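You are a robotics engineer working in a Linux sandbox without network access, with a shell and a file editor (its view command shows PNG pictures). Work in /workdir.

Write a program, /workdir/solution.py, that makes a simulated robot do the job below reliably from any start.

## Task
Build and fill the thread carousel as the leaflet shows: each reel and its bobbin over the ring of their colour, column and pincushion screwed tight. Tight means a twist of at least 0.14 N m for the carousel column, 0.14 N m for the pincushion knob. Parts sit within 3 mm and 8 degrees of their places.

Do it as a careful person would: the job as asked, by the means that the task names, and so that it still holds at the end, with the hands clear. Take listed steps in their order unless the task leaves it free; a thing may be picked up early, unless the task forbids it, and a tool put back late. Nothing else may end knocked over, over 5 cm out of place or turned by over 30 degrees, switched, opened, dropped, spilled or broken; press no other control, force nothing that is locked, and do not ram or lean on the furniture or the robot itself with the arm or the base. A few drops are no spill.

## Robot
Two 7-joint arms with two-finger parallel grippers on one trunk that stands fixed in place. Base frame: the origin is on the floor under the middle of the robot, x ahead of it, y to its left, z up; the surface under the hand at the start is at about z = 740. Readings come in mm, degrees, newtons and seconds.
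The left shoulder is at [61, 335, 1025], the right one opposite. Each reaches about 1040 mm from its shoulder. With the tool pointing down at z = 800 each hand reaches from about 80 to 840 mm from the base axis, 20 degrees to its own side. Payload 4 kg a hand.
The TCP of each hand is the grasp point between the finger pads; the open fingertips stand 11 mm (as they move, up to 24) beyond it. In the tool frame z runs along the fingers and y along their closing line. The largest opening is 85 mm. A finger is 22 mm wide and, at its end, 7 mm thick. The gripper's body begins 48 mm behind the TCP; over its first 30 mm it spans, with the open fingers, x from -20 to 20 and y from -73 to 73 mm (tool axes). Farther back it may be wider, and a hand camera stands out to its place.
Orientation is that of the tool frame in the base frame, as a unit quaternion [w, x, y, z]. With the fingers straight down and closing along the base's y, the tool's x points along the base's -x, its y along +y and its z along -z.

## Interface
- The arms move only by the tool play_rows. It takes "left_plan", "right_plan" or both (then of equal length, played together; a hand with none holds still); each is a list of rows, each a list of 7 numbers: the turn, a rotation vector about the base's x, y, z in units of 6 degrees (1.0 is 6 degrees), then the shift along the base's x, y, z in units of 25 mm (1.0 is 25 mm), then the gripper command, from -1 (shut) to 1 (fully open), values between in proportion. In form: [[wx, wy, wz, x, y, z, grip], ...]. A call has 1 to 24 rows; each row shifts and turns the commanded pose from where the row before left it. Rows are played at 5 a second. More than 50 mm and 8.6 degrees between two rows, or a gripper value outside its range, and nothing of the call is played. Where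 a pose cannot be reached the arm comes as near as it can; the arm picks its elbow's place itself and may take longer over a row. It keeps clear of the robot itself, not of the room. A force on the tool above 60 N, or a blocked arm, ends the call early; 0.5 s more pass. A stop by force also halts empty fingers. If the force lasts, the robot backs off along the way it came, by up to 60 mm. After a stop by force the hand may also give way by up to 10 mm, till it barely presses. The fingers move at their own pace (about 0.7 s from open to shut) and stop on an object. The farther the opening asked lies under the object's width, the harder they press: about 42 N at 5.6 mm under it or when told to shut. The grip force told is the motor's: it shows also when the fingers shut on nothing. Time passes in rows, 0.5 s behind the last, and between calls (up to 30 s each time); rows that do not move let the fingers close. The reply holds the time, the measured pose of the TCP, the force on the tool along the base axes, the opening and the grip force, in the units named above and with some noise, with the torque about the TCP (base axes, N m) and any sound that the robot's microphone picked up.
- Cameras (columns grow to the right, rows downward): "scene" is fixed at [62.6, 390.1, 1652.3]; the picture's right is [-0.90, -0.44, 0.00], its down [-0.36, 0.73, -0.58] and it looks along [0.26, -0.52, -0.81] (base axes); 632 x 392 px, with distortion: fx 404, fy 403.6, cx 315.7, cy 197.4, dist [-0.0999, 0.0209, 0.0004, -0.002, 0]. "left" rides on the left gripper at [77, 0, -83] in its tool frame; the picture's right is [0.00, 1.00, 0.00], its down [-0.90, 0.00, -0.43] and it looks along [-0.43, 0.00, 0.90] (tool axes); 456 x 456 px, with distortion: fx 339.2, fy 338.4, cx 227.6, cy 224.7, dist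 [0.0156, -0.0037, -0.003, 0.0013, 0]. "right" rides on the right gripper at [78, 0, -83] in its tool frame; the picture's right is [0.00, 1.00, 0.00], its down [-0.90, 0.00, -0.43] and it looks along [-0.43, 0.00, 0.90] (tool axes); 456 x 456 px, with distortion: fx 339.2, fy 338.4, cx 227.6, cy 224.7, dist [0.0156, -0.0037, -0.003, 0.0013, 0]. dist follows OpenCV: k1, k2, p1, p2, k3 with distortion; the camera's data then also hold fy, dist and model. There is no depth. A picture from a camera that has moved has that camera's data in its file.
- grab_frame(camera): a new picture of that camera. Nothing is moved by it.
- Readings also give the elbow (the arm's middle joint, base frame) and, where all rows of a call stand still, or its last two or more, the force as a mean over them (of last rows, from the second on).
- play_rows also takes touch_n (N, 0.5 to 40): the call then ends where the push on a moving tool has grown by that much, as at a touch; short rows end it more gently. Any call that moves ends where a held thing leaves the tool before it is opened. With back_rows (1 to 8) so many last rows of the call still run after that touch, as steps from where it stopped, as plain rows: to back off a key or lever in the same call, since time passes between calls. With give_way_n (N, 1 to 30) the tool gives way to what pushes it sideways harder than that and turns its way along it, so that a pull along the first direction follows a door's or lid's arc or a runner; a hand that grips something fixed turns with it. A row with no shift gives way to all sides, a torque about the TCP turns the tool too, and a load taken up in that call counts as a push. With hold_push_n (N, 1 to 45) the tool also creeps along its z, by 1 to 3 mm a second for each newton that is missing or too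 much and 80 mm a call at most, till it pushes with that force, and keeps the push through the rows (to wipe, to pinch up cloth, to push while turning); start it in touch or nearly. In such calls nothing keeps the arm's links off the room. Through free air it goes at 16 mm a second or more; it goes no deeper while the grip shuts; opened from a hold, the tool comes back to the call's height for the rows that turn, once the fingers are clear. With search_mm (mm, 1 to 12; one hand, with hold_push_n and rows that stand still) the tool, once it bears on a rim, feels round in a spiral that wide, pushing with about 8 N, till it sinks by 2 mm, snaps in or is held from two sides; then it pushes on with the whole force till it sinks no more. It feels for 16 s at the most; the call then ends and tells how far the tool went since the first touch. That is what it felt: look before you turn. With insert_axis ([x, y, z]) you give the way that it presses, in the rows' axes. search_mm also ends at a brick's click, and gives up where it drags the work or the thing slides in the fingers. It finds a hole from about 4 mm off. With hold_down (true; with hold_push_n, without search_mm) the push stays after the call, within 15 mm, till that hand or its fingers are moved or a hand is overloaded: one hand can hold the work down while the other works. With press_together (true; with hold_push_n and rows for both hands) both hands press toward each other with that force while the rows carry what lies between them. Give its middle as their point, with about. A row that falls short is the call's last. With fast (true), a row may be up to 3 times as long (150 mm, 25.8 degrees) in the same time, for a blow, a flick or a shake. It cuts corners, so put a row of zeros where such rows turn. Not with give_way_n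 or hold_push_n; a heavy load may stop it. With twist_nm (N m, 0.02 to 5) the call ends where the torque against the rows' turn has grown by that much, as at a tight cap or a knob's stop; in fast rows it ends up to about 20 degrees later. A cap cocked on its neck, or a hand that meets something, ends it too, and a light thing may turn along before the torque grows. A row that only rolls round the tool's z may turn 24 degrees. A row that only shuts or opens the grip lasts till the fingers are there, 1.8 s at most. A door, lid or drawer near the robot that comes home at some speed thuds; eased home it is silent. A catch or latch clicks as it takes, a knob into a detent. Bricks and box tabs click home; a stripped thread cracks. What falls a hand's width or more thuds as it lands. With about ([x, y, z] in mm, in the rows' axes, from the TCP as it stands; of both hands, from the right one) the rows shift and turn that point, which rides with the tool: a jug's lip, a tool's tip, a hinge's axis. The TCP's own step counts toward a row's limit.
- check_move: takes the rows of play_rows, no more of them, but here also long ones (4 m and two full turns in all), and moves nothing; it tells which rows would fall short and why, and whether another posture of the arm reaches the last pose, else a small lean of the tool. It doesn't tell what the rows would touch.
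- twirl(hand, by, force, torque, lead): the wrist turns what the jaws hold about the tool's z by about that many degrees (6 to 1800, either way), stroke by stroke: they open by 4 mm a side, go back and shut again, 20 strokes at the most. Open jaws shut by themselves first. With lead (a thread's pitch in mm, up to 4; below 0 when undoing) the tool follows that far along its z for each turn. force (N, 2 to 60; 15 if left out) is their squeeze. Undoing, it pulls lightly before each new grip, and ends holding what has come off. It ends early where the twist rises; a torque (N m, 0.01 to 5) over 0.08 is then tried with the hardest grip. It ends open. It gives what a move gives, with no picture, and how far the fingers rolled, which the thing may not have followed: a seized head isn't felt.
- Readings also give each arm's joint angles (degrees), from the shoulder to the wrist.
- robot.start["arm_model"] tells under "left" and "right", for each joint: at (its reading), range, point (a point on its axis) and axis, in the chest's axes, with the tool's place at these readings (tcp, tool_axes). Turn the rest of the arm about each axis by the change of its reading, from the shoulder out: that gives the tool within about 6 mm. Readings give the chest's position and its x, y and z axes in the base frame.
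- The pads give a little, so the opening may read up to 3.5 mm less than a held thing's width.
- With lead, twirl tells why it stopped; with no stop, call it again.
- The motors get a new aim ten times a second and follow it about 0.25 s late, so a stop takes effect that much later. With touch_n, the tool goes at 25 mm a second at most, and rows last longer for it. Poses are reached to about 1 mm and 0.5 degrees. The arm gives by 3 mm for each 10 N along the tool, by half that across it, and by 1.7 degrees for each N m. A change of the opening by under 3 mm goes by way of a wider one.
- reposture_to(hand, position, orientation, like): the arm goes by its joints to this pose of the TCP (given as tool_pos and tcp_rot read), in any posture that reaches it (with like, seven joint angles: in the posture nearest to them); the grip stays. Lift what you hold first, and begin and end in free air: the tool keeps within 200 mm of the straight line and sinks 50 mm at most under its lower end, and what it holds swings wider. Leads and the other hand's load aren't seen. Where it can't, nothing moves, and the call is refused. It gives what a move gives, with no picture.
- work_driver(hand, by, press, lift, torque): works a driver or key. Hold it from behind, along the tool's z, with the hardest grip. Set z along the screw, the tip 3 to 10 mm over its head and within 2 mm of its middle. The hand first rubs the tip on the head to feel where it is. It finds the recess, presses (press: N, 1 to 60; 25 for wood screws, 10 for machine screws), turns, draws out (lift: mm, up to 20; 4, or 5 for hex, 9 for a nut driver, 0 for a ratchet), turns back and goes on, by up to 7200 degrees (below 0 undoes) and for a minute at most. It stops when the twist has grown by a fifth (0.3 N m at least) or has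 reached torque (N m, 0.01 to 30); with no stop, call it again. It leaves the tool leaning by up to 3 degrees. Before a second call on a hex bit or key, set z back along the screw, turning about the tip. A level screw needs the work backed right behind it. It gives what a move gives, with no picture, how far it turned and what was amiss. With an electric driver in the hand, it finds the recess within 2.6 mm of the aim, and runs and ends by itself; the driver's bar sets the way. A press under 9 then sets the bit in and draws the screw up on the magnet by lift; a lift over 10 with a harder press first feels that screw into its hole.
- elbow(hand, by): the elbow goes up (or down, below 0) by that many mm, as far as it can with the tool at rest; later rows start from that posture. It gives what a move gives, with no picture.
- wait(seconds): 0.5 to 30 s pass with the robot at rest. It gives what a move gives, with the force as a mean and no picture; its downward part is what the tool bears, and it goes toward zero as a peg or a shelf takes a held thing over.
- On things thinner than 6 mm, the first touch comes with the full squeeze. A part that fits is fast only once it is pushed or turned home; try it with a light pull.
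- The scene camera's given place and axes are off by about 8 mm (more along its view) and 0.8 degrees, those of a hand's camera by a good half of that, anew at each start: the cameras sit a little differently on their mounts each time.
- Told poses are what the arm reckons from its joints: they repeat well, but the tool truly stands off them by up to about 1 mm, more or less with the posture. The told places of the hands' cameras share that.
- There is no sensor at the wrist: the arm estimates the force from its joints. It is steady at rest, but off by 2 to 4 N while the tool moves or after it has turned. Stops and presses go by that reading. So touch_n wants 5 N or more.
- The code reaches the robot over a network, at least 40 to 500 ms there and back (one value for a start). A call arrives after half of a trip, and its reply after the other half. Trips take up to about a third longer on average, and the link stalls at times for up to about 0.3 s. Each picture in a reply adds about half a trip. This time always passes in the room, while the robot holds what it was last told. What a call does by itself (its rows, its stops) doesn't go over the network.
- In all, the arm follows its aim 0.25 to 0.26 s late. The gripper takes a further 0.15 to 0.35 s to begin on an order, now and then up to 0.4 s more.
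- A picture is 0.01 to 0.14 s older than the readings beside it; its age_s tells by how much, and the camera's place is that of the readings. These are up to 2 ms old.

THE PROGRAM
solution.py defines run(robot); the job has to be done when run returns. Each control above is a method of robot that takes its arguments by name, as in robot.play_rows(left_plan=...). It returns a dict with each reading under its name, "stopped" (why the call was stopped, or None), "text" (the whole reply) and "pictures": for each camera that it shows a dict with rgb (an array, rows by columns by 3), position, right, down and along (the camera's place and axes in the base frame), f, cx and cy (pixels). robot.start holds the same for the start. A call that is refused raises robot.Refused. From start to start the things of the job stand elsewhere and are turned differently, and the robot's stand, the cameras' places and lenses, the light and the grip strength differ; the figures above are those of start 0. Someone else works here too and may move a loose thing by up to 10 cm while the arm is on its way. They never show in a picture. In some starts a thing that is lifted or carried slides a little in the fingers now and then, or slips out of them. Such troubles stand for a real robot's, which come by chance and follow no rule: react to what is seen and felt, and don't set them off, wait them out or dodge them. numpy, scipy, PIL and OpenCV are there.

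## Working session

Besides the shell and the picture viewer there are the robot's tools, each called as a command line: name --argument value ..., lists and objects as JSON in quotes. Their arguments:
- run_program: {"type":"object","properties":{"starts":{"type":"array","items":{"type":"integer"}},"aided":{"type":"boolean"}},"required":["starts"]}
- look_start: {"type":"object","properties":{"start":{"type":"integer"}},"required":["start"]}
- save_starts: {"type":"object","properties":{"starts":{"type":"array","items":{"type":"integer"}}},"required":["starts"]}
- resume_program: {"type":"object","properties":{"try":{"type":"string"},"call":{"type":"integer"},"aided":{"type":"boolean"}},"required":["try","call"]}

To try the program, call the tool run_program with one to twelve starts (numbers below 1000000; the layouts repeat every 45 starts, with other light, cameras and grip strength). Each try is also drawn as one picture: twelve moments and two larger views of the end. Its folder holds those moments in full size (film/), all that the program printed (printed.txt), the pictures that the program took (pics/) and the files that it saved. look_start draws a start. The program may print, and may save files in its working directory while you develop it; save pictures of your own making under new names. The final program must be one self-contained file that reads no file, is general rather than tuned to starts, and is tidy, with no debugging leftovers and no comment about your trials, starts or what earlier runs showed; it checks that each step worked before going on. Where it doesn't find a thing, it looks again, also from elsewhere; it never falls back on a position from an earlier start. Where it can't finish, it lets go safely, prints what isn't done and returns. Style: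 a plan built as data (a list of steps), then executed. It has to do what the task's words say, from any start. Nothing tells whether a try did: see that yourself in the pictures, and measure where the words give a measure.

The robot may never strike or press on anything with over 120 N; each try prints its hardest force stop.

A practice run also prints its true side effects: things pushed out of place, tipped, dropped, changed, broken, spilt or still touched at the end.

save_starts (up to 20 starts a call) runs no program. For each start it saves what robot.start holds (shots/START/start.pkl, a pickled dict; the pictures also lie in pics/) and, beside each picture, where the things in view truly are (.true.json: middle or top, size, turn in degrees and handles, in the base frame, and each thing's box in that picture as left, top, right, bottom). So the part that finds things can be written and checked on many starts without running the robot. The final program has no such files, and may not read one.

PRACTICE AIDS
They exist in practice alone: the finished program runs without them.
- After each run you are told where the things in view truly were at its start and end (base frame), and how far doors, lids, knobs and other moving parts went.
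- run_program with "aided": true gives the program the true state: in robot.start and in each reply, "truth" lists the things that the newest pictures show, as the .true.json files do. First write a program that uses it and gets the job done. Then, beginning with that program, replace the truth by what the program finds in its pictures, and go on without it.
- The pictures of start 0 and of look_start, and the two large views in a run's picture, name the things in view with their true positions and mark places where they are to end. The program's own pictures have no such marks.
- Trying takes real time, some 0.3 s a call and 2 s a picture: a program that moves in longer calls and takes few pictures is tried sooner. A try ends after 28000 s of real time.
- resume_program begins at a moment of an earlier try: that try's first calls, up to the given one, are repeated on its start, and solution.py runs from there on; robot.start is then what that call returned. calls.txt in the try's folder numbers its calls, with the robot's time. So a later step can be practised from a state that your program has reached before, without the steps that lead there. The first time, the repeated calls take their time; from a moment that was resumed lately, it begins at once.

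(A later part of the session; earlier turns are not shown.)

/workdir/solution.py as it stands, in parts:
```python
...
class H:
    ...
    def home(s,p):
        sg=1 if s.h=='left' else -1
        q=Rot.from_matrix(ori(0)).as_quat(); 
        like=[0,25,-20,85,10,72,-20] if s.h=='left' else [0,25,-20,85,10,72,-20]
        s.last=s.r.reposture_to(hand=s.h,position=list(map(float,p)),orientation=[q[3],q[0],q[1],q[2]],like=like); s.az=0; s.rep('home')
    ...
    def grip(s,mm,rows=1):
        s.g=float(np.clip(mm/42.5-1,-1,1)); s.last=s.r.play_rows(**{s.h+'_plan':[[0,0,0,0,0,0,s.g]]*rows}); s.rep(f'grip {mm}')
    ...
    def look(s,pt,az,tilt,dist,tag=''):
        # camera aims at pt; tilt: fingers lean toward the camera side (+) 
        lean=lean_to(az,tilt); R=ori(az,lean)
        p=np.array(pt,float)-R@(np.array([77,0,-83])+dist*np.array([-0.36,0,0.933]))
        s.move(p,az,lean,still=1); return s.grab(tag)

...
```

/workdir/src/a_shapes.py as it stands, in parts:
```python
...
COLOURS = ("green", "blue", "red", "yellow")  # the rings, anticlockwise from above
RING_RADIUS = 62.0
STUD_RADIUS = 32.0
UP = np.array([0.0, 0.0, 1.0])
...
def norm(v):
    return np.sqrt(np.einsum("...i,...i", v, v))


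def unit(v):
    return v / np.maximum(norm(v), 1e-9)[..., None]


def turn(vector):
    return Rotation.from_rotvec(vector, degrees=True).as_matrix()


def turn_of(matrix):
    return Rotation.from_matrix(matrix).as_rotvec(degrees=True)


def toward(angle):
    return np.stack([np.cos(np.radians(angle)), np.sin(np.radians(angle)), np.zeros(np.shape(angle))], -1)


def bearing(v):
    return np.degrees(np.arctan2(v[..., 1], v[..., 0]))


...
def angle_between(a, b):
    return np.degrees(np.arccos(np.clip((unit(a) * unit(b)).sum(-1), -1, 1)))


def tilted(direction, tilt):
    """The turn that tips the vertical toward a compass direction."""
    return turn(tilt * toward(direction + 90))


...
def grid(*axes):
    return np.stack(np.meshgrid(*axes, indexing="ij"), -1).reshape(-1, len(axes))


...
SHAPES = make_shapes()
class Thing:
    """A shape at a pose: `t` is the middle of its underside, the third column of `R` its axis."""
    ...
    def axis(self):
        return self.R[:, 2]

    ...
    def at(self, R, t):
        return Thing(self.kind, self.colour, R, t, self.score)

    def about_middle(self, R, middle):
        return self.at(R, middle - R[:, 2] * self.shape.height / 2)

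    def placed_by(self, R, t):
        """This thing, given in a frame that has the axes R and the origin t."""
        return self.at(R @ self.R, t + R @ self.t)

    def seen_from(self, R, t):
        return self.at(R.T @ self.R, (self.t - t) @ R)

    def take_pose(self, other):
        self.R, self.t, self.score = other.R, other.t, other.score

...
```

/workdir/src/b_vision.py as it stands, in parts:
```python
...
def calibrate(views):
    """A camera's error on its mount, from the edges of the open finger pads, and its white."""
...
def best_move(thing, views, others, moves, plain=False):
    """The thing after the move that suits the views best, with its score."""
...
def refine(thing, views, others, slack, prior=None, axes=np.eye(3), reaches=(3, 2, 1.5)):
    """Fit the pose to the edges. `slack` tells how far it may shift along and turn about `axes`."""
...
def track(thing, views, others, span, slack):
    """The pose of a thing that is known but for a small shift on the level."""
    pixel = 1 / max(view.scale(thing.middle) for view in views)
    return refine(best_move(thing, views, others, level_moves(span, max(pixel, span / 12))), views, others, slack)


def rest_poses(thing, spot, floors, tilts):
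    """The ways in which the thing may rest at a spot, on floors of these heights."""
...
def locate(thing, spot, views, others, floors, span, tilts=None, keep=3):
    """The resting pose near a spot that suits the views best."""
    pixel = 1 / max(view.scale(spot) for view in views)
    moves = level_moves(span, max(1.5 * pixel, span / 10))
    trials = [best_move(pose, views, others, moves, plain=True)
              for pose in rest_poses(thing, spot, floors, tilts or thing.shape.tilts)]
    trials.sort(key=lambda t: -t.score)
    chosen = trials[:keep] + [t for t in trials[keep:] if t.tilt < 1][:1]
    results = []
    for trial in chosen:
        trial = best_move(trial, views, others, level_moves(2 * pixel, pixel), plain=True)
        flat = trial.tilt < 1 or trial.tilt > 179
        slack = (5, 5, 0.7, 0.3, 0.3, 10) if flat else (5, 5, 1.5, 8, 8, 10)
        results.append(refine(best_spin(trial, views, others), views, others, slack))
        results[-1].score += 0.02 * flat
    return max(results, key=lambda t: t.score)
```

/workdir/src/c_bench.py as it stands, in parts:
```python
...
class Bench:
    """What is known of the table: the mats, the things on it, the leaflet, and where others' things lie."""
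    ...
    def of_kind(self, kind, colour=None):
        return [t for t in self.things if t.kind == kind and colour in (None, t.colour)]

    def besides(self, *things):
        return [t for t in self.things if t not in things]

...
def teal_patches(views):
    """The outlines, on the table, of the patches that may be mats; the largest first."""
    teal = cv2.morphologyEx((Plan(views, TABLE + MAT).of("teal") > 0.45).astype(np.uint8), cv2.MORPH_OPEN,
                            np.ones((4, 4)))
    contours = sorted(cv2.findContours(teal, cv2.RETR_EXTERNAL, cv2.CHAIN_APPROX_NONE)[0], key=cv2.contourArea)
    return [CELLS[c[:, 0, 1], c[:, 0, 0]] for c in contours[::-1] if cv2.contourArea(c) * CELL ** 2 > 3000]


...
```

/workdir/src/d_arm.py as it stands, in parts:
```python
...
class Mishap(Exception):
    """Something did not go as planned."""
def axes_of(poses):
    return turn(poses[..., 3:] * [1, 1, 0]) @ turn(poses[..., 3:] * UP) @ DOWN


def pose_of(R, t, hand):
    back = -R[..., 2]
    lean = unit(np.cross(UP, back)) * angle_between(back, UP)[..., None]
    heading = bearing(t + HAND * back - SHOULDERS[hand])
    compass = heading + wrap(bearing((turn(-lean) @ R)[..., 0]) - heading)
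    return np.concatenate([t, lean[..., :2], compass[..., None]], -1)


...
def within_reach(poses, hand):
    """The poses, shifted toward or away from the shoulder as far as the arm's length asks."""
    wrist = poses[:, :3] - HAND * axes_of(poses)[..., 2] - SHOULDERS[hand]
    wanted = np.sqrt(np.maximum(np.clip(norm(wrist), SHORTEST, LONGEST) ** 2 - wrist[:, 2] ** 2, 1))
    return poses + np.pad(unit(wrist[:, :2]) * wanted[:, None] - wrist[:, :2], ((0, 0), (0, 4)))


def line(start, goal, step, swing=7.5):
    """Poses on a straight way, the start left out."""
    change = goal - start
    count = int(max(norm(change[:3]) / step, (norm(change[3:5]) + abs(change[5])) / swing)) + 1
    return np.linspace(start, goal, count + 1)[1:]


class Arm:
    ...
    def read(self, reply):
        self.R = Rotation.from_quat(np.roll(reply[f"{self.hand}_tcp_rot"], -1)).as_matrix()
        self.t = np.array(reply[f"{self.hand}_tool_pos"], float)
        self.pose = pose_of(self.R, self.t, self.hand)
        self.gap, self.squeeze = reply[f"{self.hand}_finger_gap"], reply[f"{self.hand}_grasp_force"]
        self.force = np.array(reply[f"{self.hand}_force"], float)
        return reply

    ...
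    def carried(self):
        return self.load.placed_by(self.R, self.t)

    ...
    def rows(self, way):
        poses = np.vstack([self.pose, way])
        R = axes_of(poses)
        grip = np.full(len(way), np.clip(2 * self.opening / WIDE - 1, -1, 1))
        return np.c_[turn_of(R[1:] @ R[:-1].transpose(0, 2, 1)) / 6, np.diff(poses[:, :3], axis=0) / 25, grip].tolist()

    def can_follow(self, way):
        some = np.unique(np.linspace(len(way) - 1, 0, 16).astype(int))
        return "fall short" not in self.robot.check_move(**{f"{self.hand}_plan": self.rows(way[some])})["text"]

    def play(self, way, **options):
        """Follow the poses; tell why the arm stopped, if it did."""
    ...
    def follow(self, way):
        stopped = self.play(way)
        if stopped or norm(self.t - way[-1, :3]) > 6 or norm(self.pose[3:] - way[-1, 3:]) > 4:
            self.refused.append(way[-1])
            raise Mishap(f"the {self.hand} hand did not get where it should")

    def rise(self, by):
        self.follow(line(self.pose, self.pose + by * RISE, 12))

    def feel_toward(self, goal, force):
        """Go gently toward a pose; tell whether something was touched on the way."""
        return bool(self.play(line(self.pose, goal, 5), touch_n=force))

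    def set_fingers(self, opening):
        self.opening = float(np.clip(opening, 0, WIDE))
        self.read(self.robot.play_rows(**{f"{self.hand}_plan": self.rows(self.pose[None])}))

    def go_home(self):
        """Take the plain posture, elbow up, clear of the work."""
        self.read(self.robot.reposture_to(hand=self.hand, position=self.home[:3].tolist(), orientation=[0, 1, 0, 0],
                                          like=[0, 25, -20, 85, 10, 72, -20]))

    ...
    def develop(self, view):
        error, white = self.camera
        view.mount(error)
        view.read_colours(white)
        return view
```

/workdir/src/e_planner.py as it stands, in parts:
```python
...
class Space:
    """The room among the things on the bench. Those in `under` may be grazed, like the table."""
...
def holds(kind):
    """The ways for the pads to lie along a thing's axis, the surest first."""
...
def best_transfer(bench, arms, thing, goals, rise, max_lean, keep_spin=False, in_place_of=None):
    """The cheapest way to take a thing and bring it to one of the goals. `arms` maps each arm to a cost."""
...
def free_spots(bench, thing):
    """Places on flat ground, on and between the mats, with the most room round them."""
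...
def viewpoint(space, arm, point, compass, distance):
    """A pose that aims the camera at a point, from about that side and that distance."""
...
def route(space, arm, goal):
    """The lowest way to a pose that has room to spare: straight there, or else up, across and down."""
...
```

```bash
cd /workdir; cat > src/f_job.py <<'E'


# ---------------------------------------------------------------- the job

TWIST = 0.2  # N m, for the column and the knob
PITCH = 1.25
ATTEMPTS = 8


class Step(namedtuple("Step", "kind label base seat entry twist", defaults=[0])):
    """Fit a part to its `base`: its underside ends at `seat`, in the base's frame, and meets it `entry` higher."""

    @property
    def name(self):
        return f"{self.label} {self.kind}".strip()

    @property
    def colour(self):
        return self.label if SHAPES[self.kind].paint == "own" else None


def make_plan():
    return [Step("washer", "", "foot", 19 * UP, 49),
            Step("large tier", "", "foot", 23.7 * UP, 44.3),
            Step("column", "", "foot", 55 * UP, 13, TWIST),
            *(Step("peg", colour, "large tier", RING_RADIUS * toward(90 * k) + 2 * UP, 12)
              for k, colour in enumerate(COLOURS)),
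            *(Step("reel", colour, f"{colour} peg", 12 * UP, 72) for colour in COLOURS),
            *(Step("bobbin", colour, f"{colour} peg", 66 * UP, 18) for colour in COLOURS),
            Step("small tier", "", "column", 73 * UP, 45.5),
            Step("knob", "", "column", 106 * UP, 12.5, TWIST),
            *(Step("thimble", label, "small tier", STUD_RADIUS * toward(120 * k) + 8 * UP, 15)
              for k, label in enumerate(("first", "second", "third")))]


class Job:
    def __init__(self, robot):
        self.robot, self.bench = robot, Bench()
        self.arms = [Arm(robot, "right"), Arm(robot, "left")]
        self.mounted = {}
        self.lost = set()

    # ------------------------------------------------------------ getting about

    def travel(self, arm, pose):
        """Bring a hand to a pose through free air, with the other hand out of its way."""
        space = Space(self.bench, self.bench.things)
        for other in self.arms:
            if other is not arm:
                self.park(other)
        way = route(space, arm, pose)
        if not arm.can_follow(way):
            arm.refused.append(pose)
            raise Mishap(f"the {arm.hand} arm cannot go to {pose[:3].round()}")
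        arm.follow(way)

    def park(self, arm):
        if norm(arm.pose - arm.home) > 20:
            arm.play(route(Space(self.bench, self.bench.things), arm, arm.home))
            arm.go_home()

    def look_at(self, arm, point, compass, distance=170):
        self.travel(arm, viewpoint(Space(self.bench, self.bench.things), arm, point, compass, distance))
        return arm.look()

    # ------------------------------------------------------------ finding things

    def sweep(self, arm, rows):
        """Pictures from above of the arm's half of the table, with the camera over these rows."""
        views, columns = [], np.sign(arm.home[1]) * np.array([390, 130])
        for k, x in enumerate(rows):
            for y in columns[::(-1) ** k]:
                arm.follow(line(arm.pose, np.array([x - 65, y, 977, 0, -8, 0]), 42))
                views.append(arm.look())
        return views

    def survey(self):
        views = []
        for arm in self.arms:
            arm.go_home()
        for arm in self.arms:
            seen = self.sweep(arm, (300, 450, 590))
            arm.camera = calibrate(seen)
            views += [arm.develop(view) for view in seen]
            far = teal_patches(views)[0][:, 0].max() + 40
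            if far > 620:
                views += self.sweep(arm, (min(far, 780),))
            arm.follow(line(arm.pose, arm.home, 42))
        survey(self.bench, views)
        self.mounted["foot"] = self.bench.of_kind("foot")[0]

    def search(self, thing):
        """Look for a thing round where it was last known to be, and then all over the table."""
        raise Mishap(f"the {thing} is not to be found")

    def part_for(self, step):
        loose = [t for t in self.bench.of_kind(step.kind, step.colour) if t not in self.mounted.values()]
        return min(loose, key=lambda t: norm(t.t - self.mounted["foot"].t))

    def follow_carousel(self, views, step, carried=()):
        """Bring the carousel, and above all the base of this step, up to date with these views."""
        def others(thing):
            return self.bench.besides(thing) + list(carried)

        disc = self.mounted.get("large tier", self.mounted["foot"])
        found = track(disc, views, others(disc), 8, (4, 4, 0.2, 0.1, 0.1, 5))
        if found.score > SEEN:
            shift, spin = (found.t - disc.t) * [1, 1, 0], turn(turn_of(found.R @ disc.R.T) * UP)
            centre = disc.t
            for thing in self.mounted.values():
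                R = spin if thing.kind in ("large tier", "peg", "reel", "bobbin") else np.eye(3)
                thing.take_pose(thing.at(R @ thing.R, centre + shift + R @ (thing.t - centre)))
        base = self.mounted[step.base]
        if base.kind in ("foot", "large tier"):
            return found.score > SEEN
        found = track(base, views, others(base), 4, (2, 2, 0.2, 1.2, 1.2, 8))
        if found.score > SEEN:
            base.take_pose(found)
        return found.score > SEEN

    # ------------------------------------------------------------ planning a step

    def seat(self, step):
        base = self.mounted[step.base]
        spin = bearing(self.mounted["yellow peg"].t - base.t) if step.kind == "small tier" else 0
        return Thing(step.kind, step.colour, turn(spin * UP), base.t + base.R @ step.seat)

    def choose(self, thing, step, arm=None):
        """How to bring a thing to its seat; or else to a free spot, in a pose from which that can be done."""
        arms = {a: 0 if arm in (a, None) else 4 for a in self.arms}
        seat = self.seat(step)
        max_lean = 0 if step.twist else 66 if step.kind == "peg" else 30

        def onward(source, arms):
            return best_transfer(self.bench, arms, source, [seat], step.entry + 10, max_lean,
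                                 step.kind == "small tier", thing)

        direct = onward(thing, arms)
        if direct and direct.cost < 25:
            return direct, True
        spots = free_spots(self.bench, thing)
        upright = [thing.at(np.eye(3), spot) for spot in spots if step.kind != "peg"]
        goals = [goal for goal in upright if onward(goal, dict.fromkeys(self.arms, 0))]
        staged = goals and best_transfer(self.bench, arms, thing, goals, 30, 74)
        if direct and not (staged and staged.cost < direct.cost):
            return direct, True
        if not staged:
            lying = [pose for spot in spots[:4] for pose in rest_poses(thing, spot, [spot[2]], [90])
                     if abs(pose.axis[1]) > 0.95]
            staged = best_transfer(self.bench, arms, thing, lying, 30, 180)
        if not staged:
            raise Mishap(f"there is no way to take the {thing}")
        return staged, False

    def size_up(self, thing, step):
        """Look closely at a thing, till a hand stands ready over it with a way to take it that still holds."""
        transfer, direct = self.choose(thing, step)
        arm, views = None, []
        for _ in range(4):
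            if transfer.arm is not arm:
                arm = transfer.arm
                arm.set_fingers(WIDE)
                if "tier" in step.kind:
                    self.inspect_base(arm, step, transfer.place.pose[5])
                side = -np.sign(transfer.pick.pose[5] - bearing(thing.t - SHOULDERS[arm.hand]) + 0.1)
                views = [self.look_at(arm, thing.middle, transfer.pick.pose[5] + 70 * side, 150 + thing.size)]
                self.update(thing, views, 14)
                transfer, direct = self.choose(thing, step, arm)
                continue
            self.travel(arm, self.ready_pose(transfer.pick))
            views.append(arm.look())
            self.update(thing, views[-3:], 5)
            transfer, direct = self.choose(thing, step, arm)
            if transfer.arm is arm and norm(self.ready_pose(transfer.pick) - arm.pose) < 25:
                break
        return transfer, direct

    @staticmethod
    def ready_pose(grasp):
        """The pose over a grasp in which the fingertips are well clear of the thing."""
        thing = grasp.thing
        top = (thing.shape.bodies[0].skin[0] @ thing.R[2]).max() + thing.t[2]
        tips = grasp.pose[2] + axes_of(grasp.pose)[2, 2] * 24
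        return grasp.pose + (top + 22 - tips) * RISE

    def update(self, thing, views, span):
        """Correct a thing's pose from close views."""
        others = self.bench.besides(thing)
        found = track(thing, views, others, span, (3, 3, 0.5, 1, 1, 10))
        if thing.kind != "peg" or thing.tilt > 20:
            floors = self.bench.floors(thing.middle, thing.shape.radius + 8)
            found = max(found, locate(thing, thing.middle, views, others, floors, span, keep=5), key=lambda t: t.score)
        if found.score < SEEN:
            self.lost.add(thing)
            raise Mishap(f"the {thing} is not where it was")
        thing.take_pose(found)

    def inspect_base(self, arm, step, compass):
        point = self.seat(step).t + step.entry * UP
        views = [self.look_at(arm, point, compass + side, 160) for side in (60, 0)]
        if not self.follow_carousel(views, step):
            raise Mishap(f"the {step.base} is not where it was")

    # ------------------------------------------------------------ handling things

    def take(self, thing, transfer):
        arm, grasp = transfer.arm, transfer.pick
        width, ready = thing.shape.grip[0], self.ready_pose(grasp)
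        if norm(ready - arm.pose) > 25:
            self.travel(arm, ready)
        arm.set_fingers(width + PLAY)
        arm.follow(line(arm.pose, ready - 14 * RISE, 8))
        if arm.feel_toward(grasp.pose, 7) and arm.t[2] - grasp.pose[2] > 2:
            raise Mishap(f"the fingers met something on the way to the {thing}")
        arm.set_fingers(width - 5.5)
        if not arm.holding or abs(arm.gap - width + 1) > 4:
            raise Mishap(f"the fingers missed the {thing}")
        load = grasp.thing.seen_from(arm.R, arm.t)
        arm.load = load.about_middle(aligning(load.axis, load.axis * [1, 0, 1]) @ load.R, load.middle * [1, 0, 1])
        self.bench.things.remove(thing)
        arm.rise(25)

    def check_load(self, arm, view):
        """See how the thing sits in the fingers."""
        R, t = view.tool_R, view.tool_t
        held, pads = arm.load.placed_by(R, t), t + 12 * R[:, 2]
        firm = refine(held, [view], (), (1.2, 0.5, 0.4, 0.4, 1.2, 3), axes=R)
        moves = grid(np.arange(-6, 6.1, 1), [0], np.arange(-4, 14, 1)) @ R.T
        swung = (held.seen_from(np.eye(3), pads).placed_by(turn(a * R[:, 1]), pads) for a in range(-24, 25, 4))
        slid = max((best_move(trial, [view], (), moves) for trial in swung), key=lambda trial: trial.score)
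        slid = refine(slid, [view], (), (3, 0.5, 3, 0.4, 5, 3), axes=R)
        found = slid if slid.score > firm.score + 0.08 else firm
        if found.score > SEEN:
            arm.load = found.seen_from(R, t)

    @staticmethod
    def pose_for(arm, axis, underside):
        """The pose that brings the held thing's underside to a point, with its axis as given."""
        R = aligning(arm.carried.axis, axis) @ arm.R
        return pose_of(R, underside - R @ arm.load.t, arm.hand)

    def insert(self, transfer, step):
        arm, base, radius = transfer.arm, self.mounted[step.base], transfer.place.thing.shape.radius
        hidden = 0 if "tier" in step.kind else radius * 130 / (77 - radius)
        hover = transfer.place.pose + (step.entry + 12 + hidden) * RISE
        self.travel(arm, within_reach(hover[None], arm.hand)[0])
        view = arm.look()
        self.check_load(arm, view)
        if hidden and not self.follow_carousel([view], step, [arm.carried]):
            raise Mishap(f"the {step.base} is not where it was")
        seat, mouth = self.seat(step).t, base.t + base.R @ (step.seat + step.entry * UP)
        arm.follow(line(arm.pose, self.pose_for(arm, UP, mouth + 6 * UP), 10))
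        if not arm.feel_toward(self.pose_for(arm, UP, mouth - 5 * UP), 6):
            arm.feel_toward(self.pose_for(arm, UP, seat - 2.5 * UP), 6)
        if not step.twist and arm.carried.t[2] - seat[2] > 2:
            arm.play(np.tile(arm.pose, (3, 1)), hold_push_n=9, search_mm=4, insert_axis=[0, 0, -1])
            if arm.carried.t[2] - seat[2] > 3:
                raise Mishap(f"the {step.name} does not go on")

    def screw(self, arm, step):
        for _ in range(4):
            reply = arm.read(self.robot.twirl(hand=arm.hand, by=1800, force=20, torque=step.twist, lead=PITCH))
            if reply["stopped"]:
                break

    def set_down(self, transfer):
        arm, goal = transfer.arm, transfer.place.thing
        self.travel(arm, transfer.place.pose + 30 * RISE)
        self.check_load(arm, arm.look())
        arm.follow(line(arm.pose, self.pose_for(arm, goal.axis, goal.t + 10 * UP), 8))
        arm.feel_toward(self.pose_for(arm, goal.axis, goal.t - 4 * UP), 5)

    def let_go(self, arm, thing):
        thing.take_pose(arm.carried)
        self.bench.things.append(thing)
        arm.load = None
        arm.set_fingers(thing.shape.grip[0] + PLAY)
        arm.follow(within_reach(line(arm.pose, self.ready_pose(Grasp(0, arm.pose, thing)), 10), arm.hand))

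    def is_seated(self, arm, thing, step):
        """Look whether a thing sits where it should."""
        arm.set_fingers(WIDE)
        views = [arm.look()]
        self.follow_carousel(views, step)
        seat = self.seat(step)
        trial = thing.at(aligning(thing.axis, UP) @ thing.R, seat.t)
        found = track(trial, views, self.bench.besides(thing), 3, (1.5, 1.5, 1.5, 2, 2, 5))
        thing.take_pose(found)
        return found.score > SEEN and norm(found.t - seat.t) < 2.5 and found.tilt < 6

    # ------------------------------------------------------------ the steps

    def carry_out(self, step):
        thing = self.part_for(step)
        for _ in range(ATTEMPTS):
            if thing in self.lost:
                self.search(thing)
            transfer, direct = self.size_up(thing, step)
            arm = transfer.arm
            self.take(thing, transfer)
            if direct:
                self.insert(transfer, step)
                if step.twist:
                    self.screw(arm, step)
            else:
                self.set_down(transfer)
            self.let_go(arm, thing)
            if direct:
                self.is_seated(arm, thing, step)
                self.mounted[step.name] = thing
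                return True
        return False


def run(robot):
    job = Job(robot)
    job.survey()
    for step in make_plan():
        job.carry_out(step)
    for arm in job.arms:
        job.park(arm)
E
python3 - <<'E'
p='src/a_shapes.py'; s=open(p).read()
s=s.replace('''def tilted(direction''','''def aligning(a, b):
    """The least turn that takes one direction to another."""
    return turn(unit(np.cross(a, b)) * angle_between(a, b))


def tilted(direction''')
open(p,'w').write(s)
E
cat > tmp/hooks.py <<'E'


# ======== development hooks
import pickle, time, traceback, re, base64, zlib
np.set_printoptions(suppress=True, linewidth=200, precision=1)
_LOG = open('log.txt', 'w')
def log(*a): print(*a, file=_LOG, flush=True)
def _f(x):
    if isinstance(x, Thing): return f'<{x} {x.t} tilt {x.tilt:.1f} s {x.score:.2f}>'
    if isinstance(x, Transfer): return f'[{x.arm.hand} cost {x.cost:.1f} pick {x.pick.pose} {x.pick.cost:.1f} place {x.place.pose} {x.place.cost:.1f}]'
    if isinstance(x, Step): return x.name
    if isinstance(x, Arm): return x.hand
    if isinstance(x, View): return f'v{x.n}'
    if isinstance(x, (list, tuple)): return '(' + ', '.join(map(_f, x)) + ')'
    return str(x)
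class _Spy:
    def __init__(s, r): s.r = r; s.start = r.start; s.Refused = r.Refused; s.n = 0; s.job = None; s.t = 0
    def __getattr__(s, name):
        def call(**kw):
            r = getattr(s.r, name)(**kw); s.n += 1
            h = kw.get('hand') or kw.get('camera') or ('left' if 'left_plan' in kw else 'right')
            opt = {k: v for k, v in kw.items() if 'plan' not in k and k not in ('hand', 'like', 'orientation', 'position')}
            extra = [x for x in r['text'].split('\n') if not x.startswith(('left_', 'right_', 'chest', 'time_s', 'truth', 'every row', 'stopped')) and 'allow a turn' not in x]
            if name == 'grab_frame':
                s.pic = r['pictures'][h]; s.truth = r.get('truth'); return r
            if name == 'check_move':
                if extra: log('    #%d check' % s.n, extra)
                return r
            s.t = r['time_s']
            log('    #%d %.0fs %s %s %s n%d' % (s.n, r['time_s'], name[:5], h[0], opt or '', len(kw.get(h + '_plan', []))), r[h + '_tool_pos'], 'F', r[h + '_force'], 'Tz', r[h + '_ft_torque'][2], 'g', r[h + '_finger_gap'], r[h + '_grasp_force'], r['stopped'] or '', extra or '')
            return r
        return call
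def _state(job):
    b = job.bench; T = b.things
    return dict(mats=[(t.kind, t.colour, t.R, t.t) for t in b.mats], things=[(t.kind, t.colour, t.R, t.t) for t in T], leaflet=b.leaflet,
                foreign=b.foreign, mounds=b.mounds.round().astype(np.int16), mounted={k: T.index(t) for k, t in job.mounted.items() if t in T},
                cams=[a.camera for a in job.arms], loads=[a.load and (a.load.kind, a.load.colour, a.load.R, a.load.t) for a in job.arms])
def _restore(job, d):
    b = job.bench; b.mats = [Thing(*t) for t in d['mats']]; b.things = [Thing(*t) for t in d['things']]; b.leaflet = d['leaflet']
    b.foreign = d['foreign']; b.mounds = d['mounds'] * 1.0; job.mounted = {k: b.things[i] for k, i in d['mounted'].items()}
    for a, c in zip(job.arms, d['cams']): a.camera = c
_look = Arm.look
def _look2(arm):
    v = _look(arm); spy = arm.robot; v.n = spy.n; st = _state(spy.job); st.pop('foreign'); st.pop('mounds')
    pickle.dump(dict(pictures={arm.hand: spy.pic}, truth=spy.truth or [], last={arm.hand + '_tool_pos': arm.t, arm.hand + '_finger_gap': arm.gap}, state=st), open(f'{spy.n}.pkl', 'wb'))
    return v
Arm.look = _look2
_follow = Arm.follow
def _follow2(arm, way):
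    _follow(arm, way); log('      err', arm.pose - way[-1])
Arm.follow = _follow2
def _wrap(name, after=None):
    if not hasattr(Job, name): return
    f = getattr(Job, name)
    def g(job, *a, **k):
        t0 = time.process_time()
        try: r = f(job, *a, **k)
        except Exception as e:
            log('  !', name, _f(a), repr(e)); raise
        log('  ' + name, _f(a), '->', _f(r), after(job, *a) if after else '', 'cpu %.1f' % (time.process_time() - t0)); return r
    setattr(Job, name, g)
for _n in ('choose', 'update', 'is_seated', 'search', 'screw', 'recover', 'review'): _wrap(_n)
_wrap('take', lambda j, t, tr: _f(tr.arm.load))
_wrap('check_load', lambda j, a, v: _f(a.load) + str(a.load.axis * 57.3))
_wrap('follow_carousel', lambda j, v, s, *c: _f(j.mounted[s.base]) + ' spin %.1f' % bearing(j.mounted.get('large tier', j.mounted['foot']).R[:, 0]))
_wrap('insert', lambda j, tr, s: 'off %s' % (tr.arm.carried.t - j.seat(s).t))
_carry = Job.carry_out
def _carry2(job, step):
    if step.name in job.mounted and RESUME and step.name in RESUME['mounted']: return True
    if STOP and step.name == STOP: raise SystemExit
    log(f'== {step.name} after call {job.robot.n} at {job.robot.t:.0f}s'); pickle.dump(_state(job), open(f'state_{job.robot.n}.pk', 'wb'))
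    return _carry(job, step)
Job.carry_out = _carry2
_survey = Job.survey
def _survey2(job):
    job.robot.job = job
    if RESUME:
        _restore(job, RESUME)
        for a in job.arms: a.opening = WIDE if a.gap > 84 else a.gap
    else: _survey(job)
    for t in job.bench.things: log(_f(t))
Job.survey = _survey2
_run = run
def run(robot):
    try: _run(_Spy(robot))
    except SystemExit: pass
    except Exception:
        log(traceback.format_exc()); print(traceback.format_exc()[-300:])
E
cat > tmp/mk.py <<'E'
"""mk.py [final] | [state.pk|-] [stop step] [extra.py]"""
import sys,glob,zlib,base64
s=''.join(open(f).read() for f in sorted(glob.glob('/workdir/src/[a-z]_*.py')))
a=sys.argv[1:]+['-']*3
if a[0]!='final':
    s+=open('/workdir/tmp/hooks.py').read()
    s+='RESUME = '+('None' if a[0]=='-' else 'pickle.loads(zlib.decompress(base64.b64decode(%r)))'%base64.b64encode(zlib.compress(open(a[0],'rb').read())))+'\n'
    s+='STOP = %r\n'%(None if a[1]=='-' else a[1])
    if a[2]!='-': s+=open(a[2]).read()
open('/workdir/solution.py','w').write(s); compile(s,'s','exec')
E
cat > tmp/t4.py <<'E'
exec(open('/workdir/tmp/dev.py').read())
class FR:
    start={f'{h}_{k}':v for h,y in (('left',502),('right',-502)) for k,v in dict(tcp_rot=[0,1,0,0],tool_pos=[330,y,1040],finger_gap=85,grasp_force=0,force=[0,0,0]).items()}
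def jobof(d):
    j=Job(FR); T,j.bench.leaflet,j.bench.foreign,j.bench.mounds=pickle.load(open(d+'/bench.pk','rb'))
    T=[Thing(*t) for t in T]; j.bench.mats=T[:2]; j.bench.things=T[2:]; j.mounted['foot']=j.bench.of_kind('foot')[0]; return j
for d in sys.argv[1:]:
    j=jobof(d); out=[]; t00=time.time()
    for st in make_plan():
        th=j.part_for(st)
        for _ in range(4):
            t0=time.time()
            try: tr,direct=j.choose(th,st)
            except Mishap as e: out.append(f'!!{st.name} {th.t} tilt {th.tilt:.0f}'); th.take_pose(j.seat(st)); break
            beta=angle_between(-axes_of(tr.pick.pose)[:,2],tr.pick.thing.axis)
            out.append(f"{st.kind[:2]}:{tr.arm.hand[0]}{tr.cost:.0f}"+(f'b{beta:.0f}' if beta>1 else '')+('' if direct else f'>S{tr.place.thing.tilt:.0f}')+(f'({time.time()-t0:.0f}s)' if time.time()-t0>2 else ''))
            th.take_pose(tr.place.thing)
            if direct: break
        j.mounted[st.name]=th
    print(d[-3:],'%.0fs'%(time.time()-t00),' '.join(out),flush=True)
E
export OMP_NUM_THREADS=1 OPENBLAS_NUM_THREADS=1; python3 tmp/t4.py runs/010_start1[4-7]*
```

```text
141 18s wa:r1 la:l0 co:l0 pe:r0 pe:r1 pe:r0 pe:r1 re:r1 re:r1 re:r13b30 re:r1 bo:r0 bo:r0 bo:l11b30(3s) bo:r0 sm:l1 kn:l0 th:r14b66>S0(10s) th:l2b7 th:r2b7 th:r2b7
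142 17s !!washer [ 639.4 -227.3  739.5] tilt 0 la:l0b7 co:l0 pe:r0 pe:r1 pe:r0 pe:r1 re:r1 re:r1b7 re:r0 re:l1 bo:r1b7 bo:l1 bo:r0 bo:r13b50>S0(6s) bo:l0 sm:l1 kn:l0 th:r3b7(6s) th:r2b7 th:r2b7
144 7s wa:l0 la:l0 co:l0 pe:r2b14 pe:r2b14 pe:r0 pe:r1 re:l1 re:l4b22 re:r1b14 re:r19b30 bo:r14b30 bo:r3b14 bo:r0 bo:r1b7 sm:l1 kn:r2b14>S0 kn:l0 th:r2b7 th:l2b7 th:r3b14
147 4s wa:r0 la:l0 co:l0 pe:r0 pe:r1 pe:r0 pe:r1 re:r1 re:r1 re:l25b30 re:r1 bo:r0 bo:r0 bo:l0 bo:r1 sm:l1 kn:l1 th:r2b7 th:r2b7 th:r2b7
149 34s wa:r0 la:l0 co:l0 pe:r0 pe:r1 pe:r0 pe:r1 re:l12b50>S0(8s) re:r1 re:l1 re:r1b7 re:l1 bo:r0 bo:l1 bo:r8b30 bo:r0 sm:l1 kn:r0 th:r11b115>S90(11s) th:r10b40>S0(10s) th:l2b7 th:r4b7(3s) th:r2b7
152 8s wa:l1 la:l0 co:l0 pe:r0 pe:r1 pe:r0 pe:r1 re:r1b7 re:r1 re:r1 re:l13b40>S0(5s) re:r1 bo:r1b7 bo:r2b7 bo:r2 bo:r1 sm:l1b7 kn:l1 th:r2b7 th:r2b7 th:r2b7
163 24s wa:r0 la:l0 co:l0 pe:r0 pe:r1 pe:r0 pe:r1 re:r1b7 re:r1 re:r0 re:r1 bo:r2b7 bo:r1 bo:r0 bo:r5b22 sm:l1b7 kn:r0 th:r3(3s) th:r13b50>S0(9s) th:l2b7 th:r13b50>S0(10s) th:l2b7
166 5s wa:l0 la:l0 co:l0 pe:l0 pe:l1b7 pe:l1b7 pe:r1b7 re:l4b22 re:l1 re:l1 re:r2b14 bo:l2b7 bo:l2b7 bo:l1b7 bo:r2b7 sm:l1 kn:l0 th:l3b7 th:l5b14 th:l2b7
169 5s wa:r0 la:r0 co:l0 pe:r0 pe:r1 pe:r0 pe:r1 re:r1 re:r1 re:l1b7 re:r1 bo:r0 bo:l10b30(3s) bo:r1 bo:r1 sm:l1 kn:r0 th:r2b7 th:r2b7 th:r2b7
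170 4s wa:r3b14 la:r0 co:l0 pe:r0 pe:r1 pe:r0 pe:r1 re:r1 re:r1 re:l1 re:r9b30 bo:r0 bo:l1 bo:r1 bo:l1 sm:l1 kn:r0 th:l2b7 th:r2b7 th:r2b7
172 8s wa:r0 la:l0 co:l0 pe:r0 pe:r1 pe:r0 pe:r1 re:r8b30 re:l1 re:r0 re:l1 bo:r0 bo:r0 bo:r18b58>S0(3s) bo:l0 bo:r2b7 sm:l1 kn:r0 th:l2b7(2s) th:r2b7 th:r2b7
175 13s wa:r21 la:l1b7 co:l0 pe:r0 pe:r1 pe:r0 pe:r1 re:r1b14 re:r1 re:l1 re:r1 bo:l0 bo:r0 bo:r0 bo:l1 sm:r1 kn:l0 th:r14b66>S0(9s) th:l2b7 th:r2b7 th:r2b7
```

```bash
cd /workdir; sed -i 's/slack = (5, 5, 0.7, 0.3, 0.3, 10) if flat/slack = (5, 5, 0.02, 0.05, 0.05, 10) if flat/' src/b_vision.py
sed -i 's/found = track(thing, views, others, span, (3, 3, 0.5, 1, 1, 10))/found = track(thing, views, others, span, (3, 3, 0.02, 0.05, 0.05, 10) if thing.tilt < 0.5 else (3, 3, 0.5, 1, 1, 10))/' src/f_job.py
python3 tmp/mk.py - "blue peg"
```

```text
(no output)
```

run_program --starts '[0]' --aided true

```text
start 0: the program ran to its end; ended at 307 s after 127 calls; force stops 0; side effects: none; picture: runs/013_start0/film.png
truly, at the start (base frame, mm): carousel foot middle [404.0, -57.0, 774.0], turned -179.0 degrees; nylon bearing washer middle [245.0, -86.0, 742.0], turned 61.0 degrees; large carousel tier middle [291.0, 152.0, 764.0], turned 22.0 degrees; small carousel tier middle [523.0, 255.0, 765.0], turned 169.0 degrees; wooden reel peg middle [509.0, -233.0, 791.0], turned -90.0 degrees; cotton reel middle [327.0, -501.0, 767.0], turned -86.0 degrees; steel bobbin middle [477.0, -320.0, 755.0], turned 92.0 degrees; wooden reel peg middle [509.0, -293.0, 791.0], turned -90.0 degrees; cotton reel middle [294.0, -226.0, 776.0], turned 126.0 degrees; steel bobbin middle [474.0, -373.0, 755.0], turned -62.0 degrees; wooden reel peg middle [509.0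, -353.0, 791.0], turned -90.0 degrees; cotton reel middle [228.0, -459.0, 767.0], turned 48.0 degrees; steel bobbin middle [571.0, 3.0, 746.0], turned -107.0 degrees; wooden reel peg middle [509.0, -413.0, 791.0], turned -90.0 degrees; cotton reel middle [443.0, -172.0, 767.0], turned 51.0 degrees; steel bobbin middle [470.0, -241.0, 755.0], turned -88.0 degrees
truly, at the end (base frame, mm): carousel foot middle [404.0, -57.0, 774.0], turned -179.0 degrees; nylon bearing washer middle [403.0, -57.0, 762.0], turned 60.0 degrees; large carousel tier middle [404.0, -57.0, 780.0], turned 22.0 degrees; small carousel tier middle [523.0, 255.0, 765.0], turned 169.0 degrees; wooden reel peg middle [460.0, -32.0, 810.0], turned -72.0 degrees; steel bobbin middle [477.0, -320.0, 755.0], turned 91.0 degrees; wooden reel peg middle [509.0, -293.0, 791.0], turned -90.0 degrees; cotton reel middle [295.0, -226.0, 776.0], turned 126.0 degrees; steel bobbin middle [571.0, 3.0, 746.0], turned -107.0 degrees; cotton reel middle [443.0, -172.0, 767.0], turned 51.0 degrees; steel bobbin middle [470.0, -241.0, 755.0], turned -88.0 degrees; china thimble middle [297.0, -103.0, 752.0], turned 139.0 degrees; china thimble middle [548.0, -58.0, 752.0], turned -74.0 degrees; china thimble middle [257.0, -148.0, 752.0], turned 61.0 degrees; carousel column middle [404.0, -57.0, 855.0], turned -83.0 degrees; yellow t-shirt middle [684.0, 13.0, 772.0], its own corners (two of the hem, then the upper outer ends) [[763.0, 18.0, 741.0], [691.0, 9.0, 741.0], [635.0, 111.0, 741.0], [739.0, -64.0, 741.0]], the middle of its top edge [600.0, 36.0, 745.0], 20% lying open
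```

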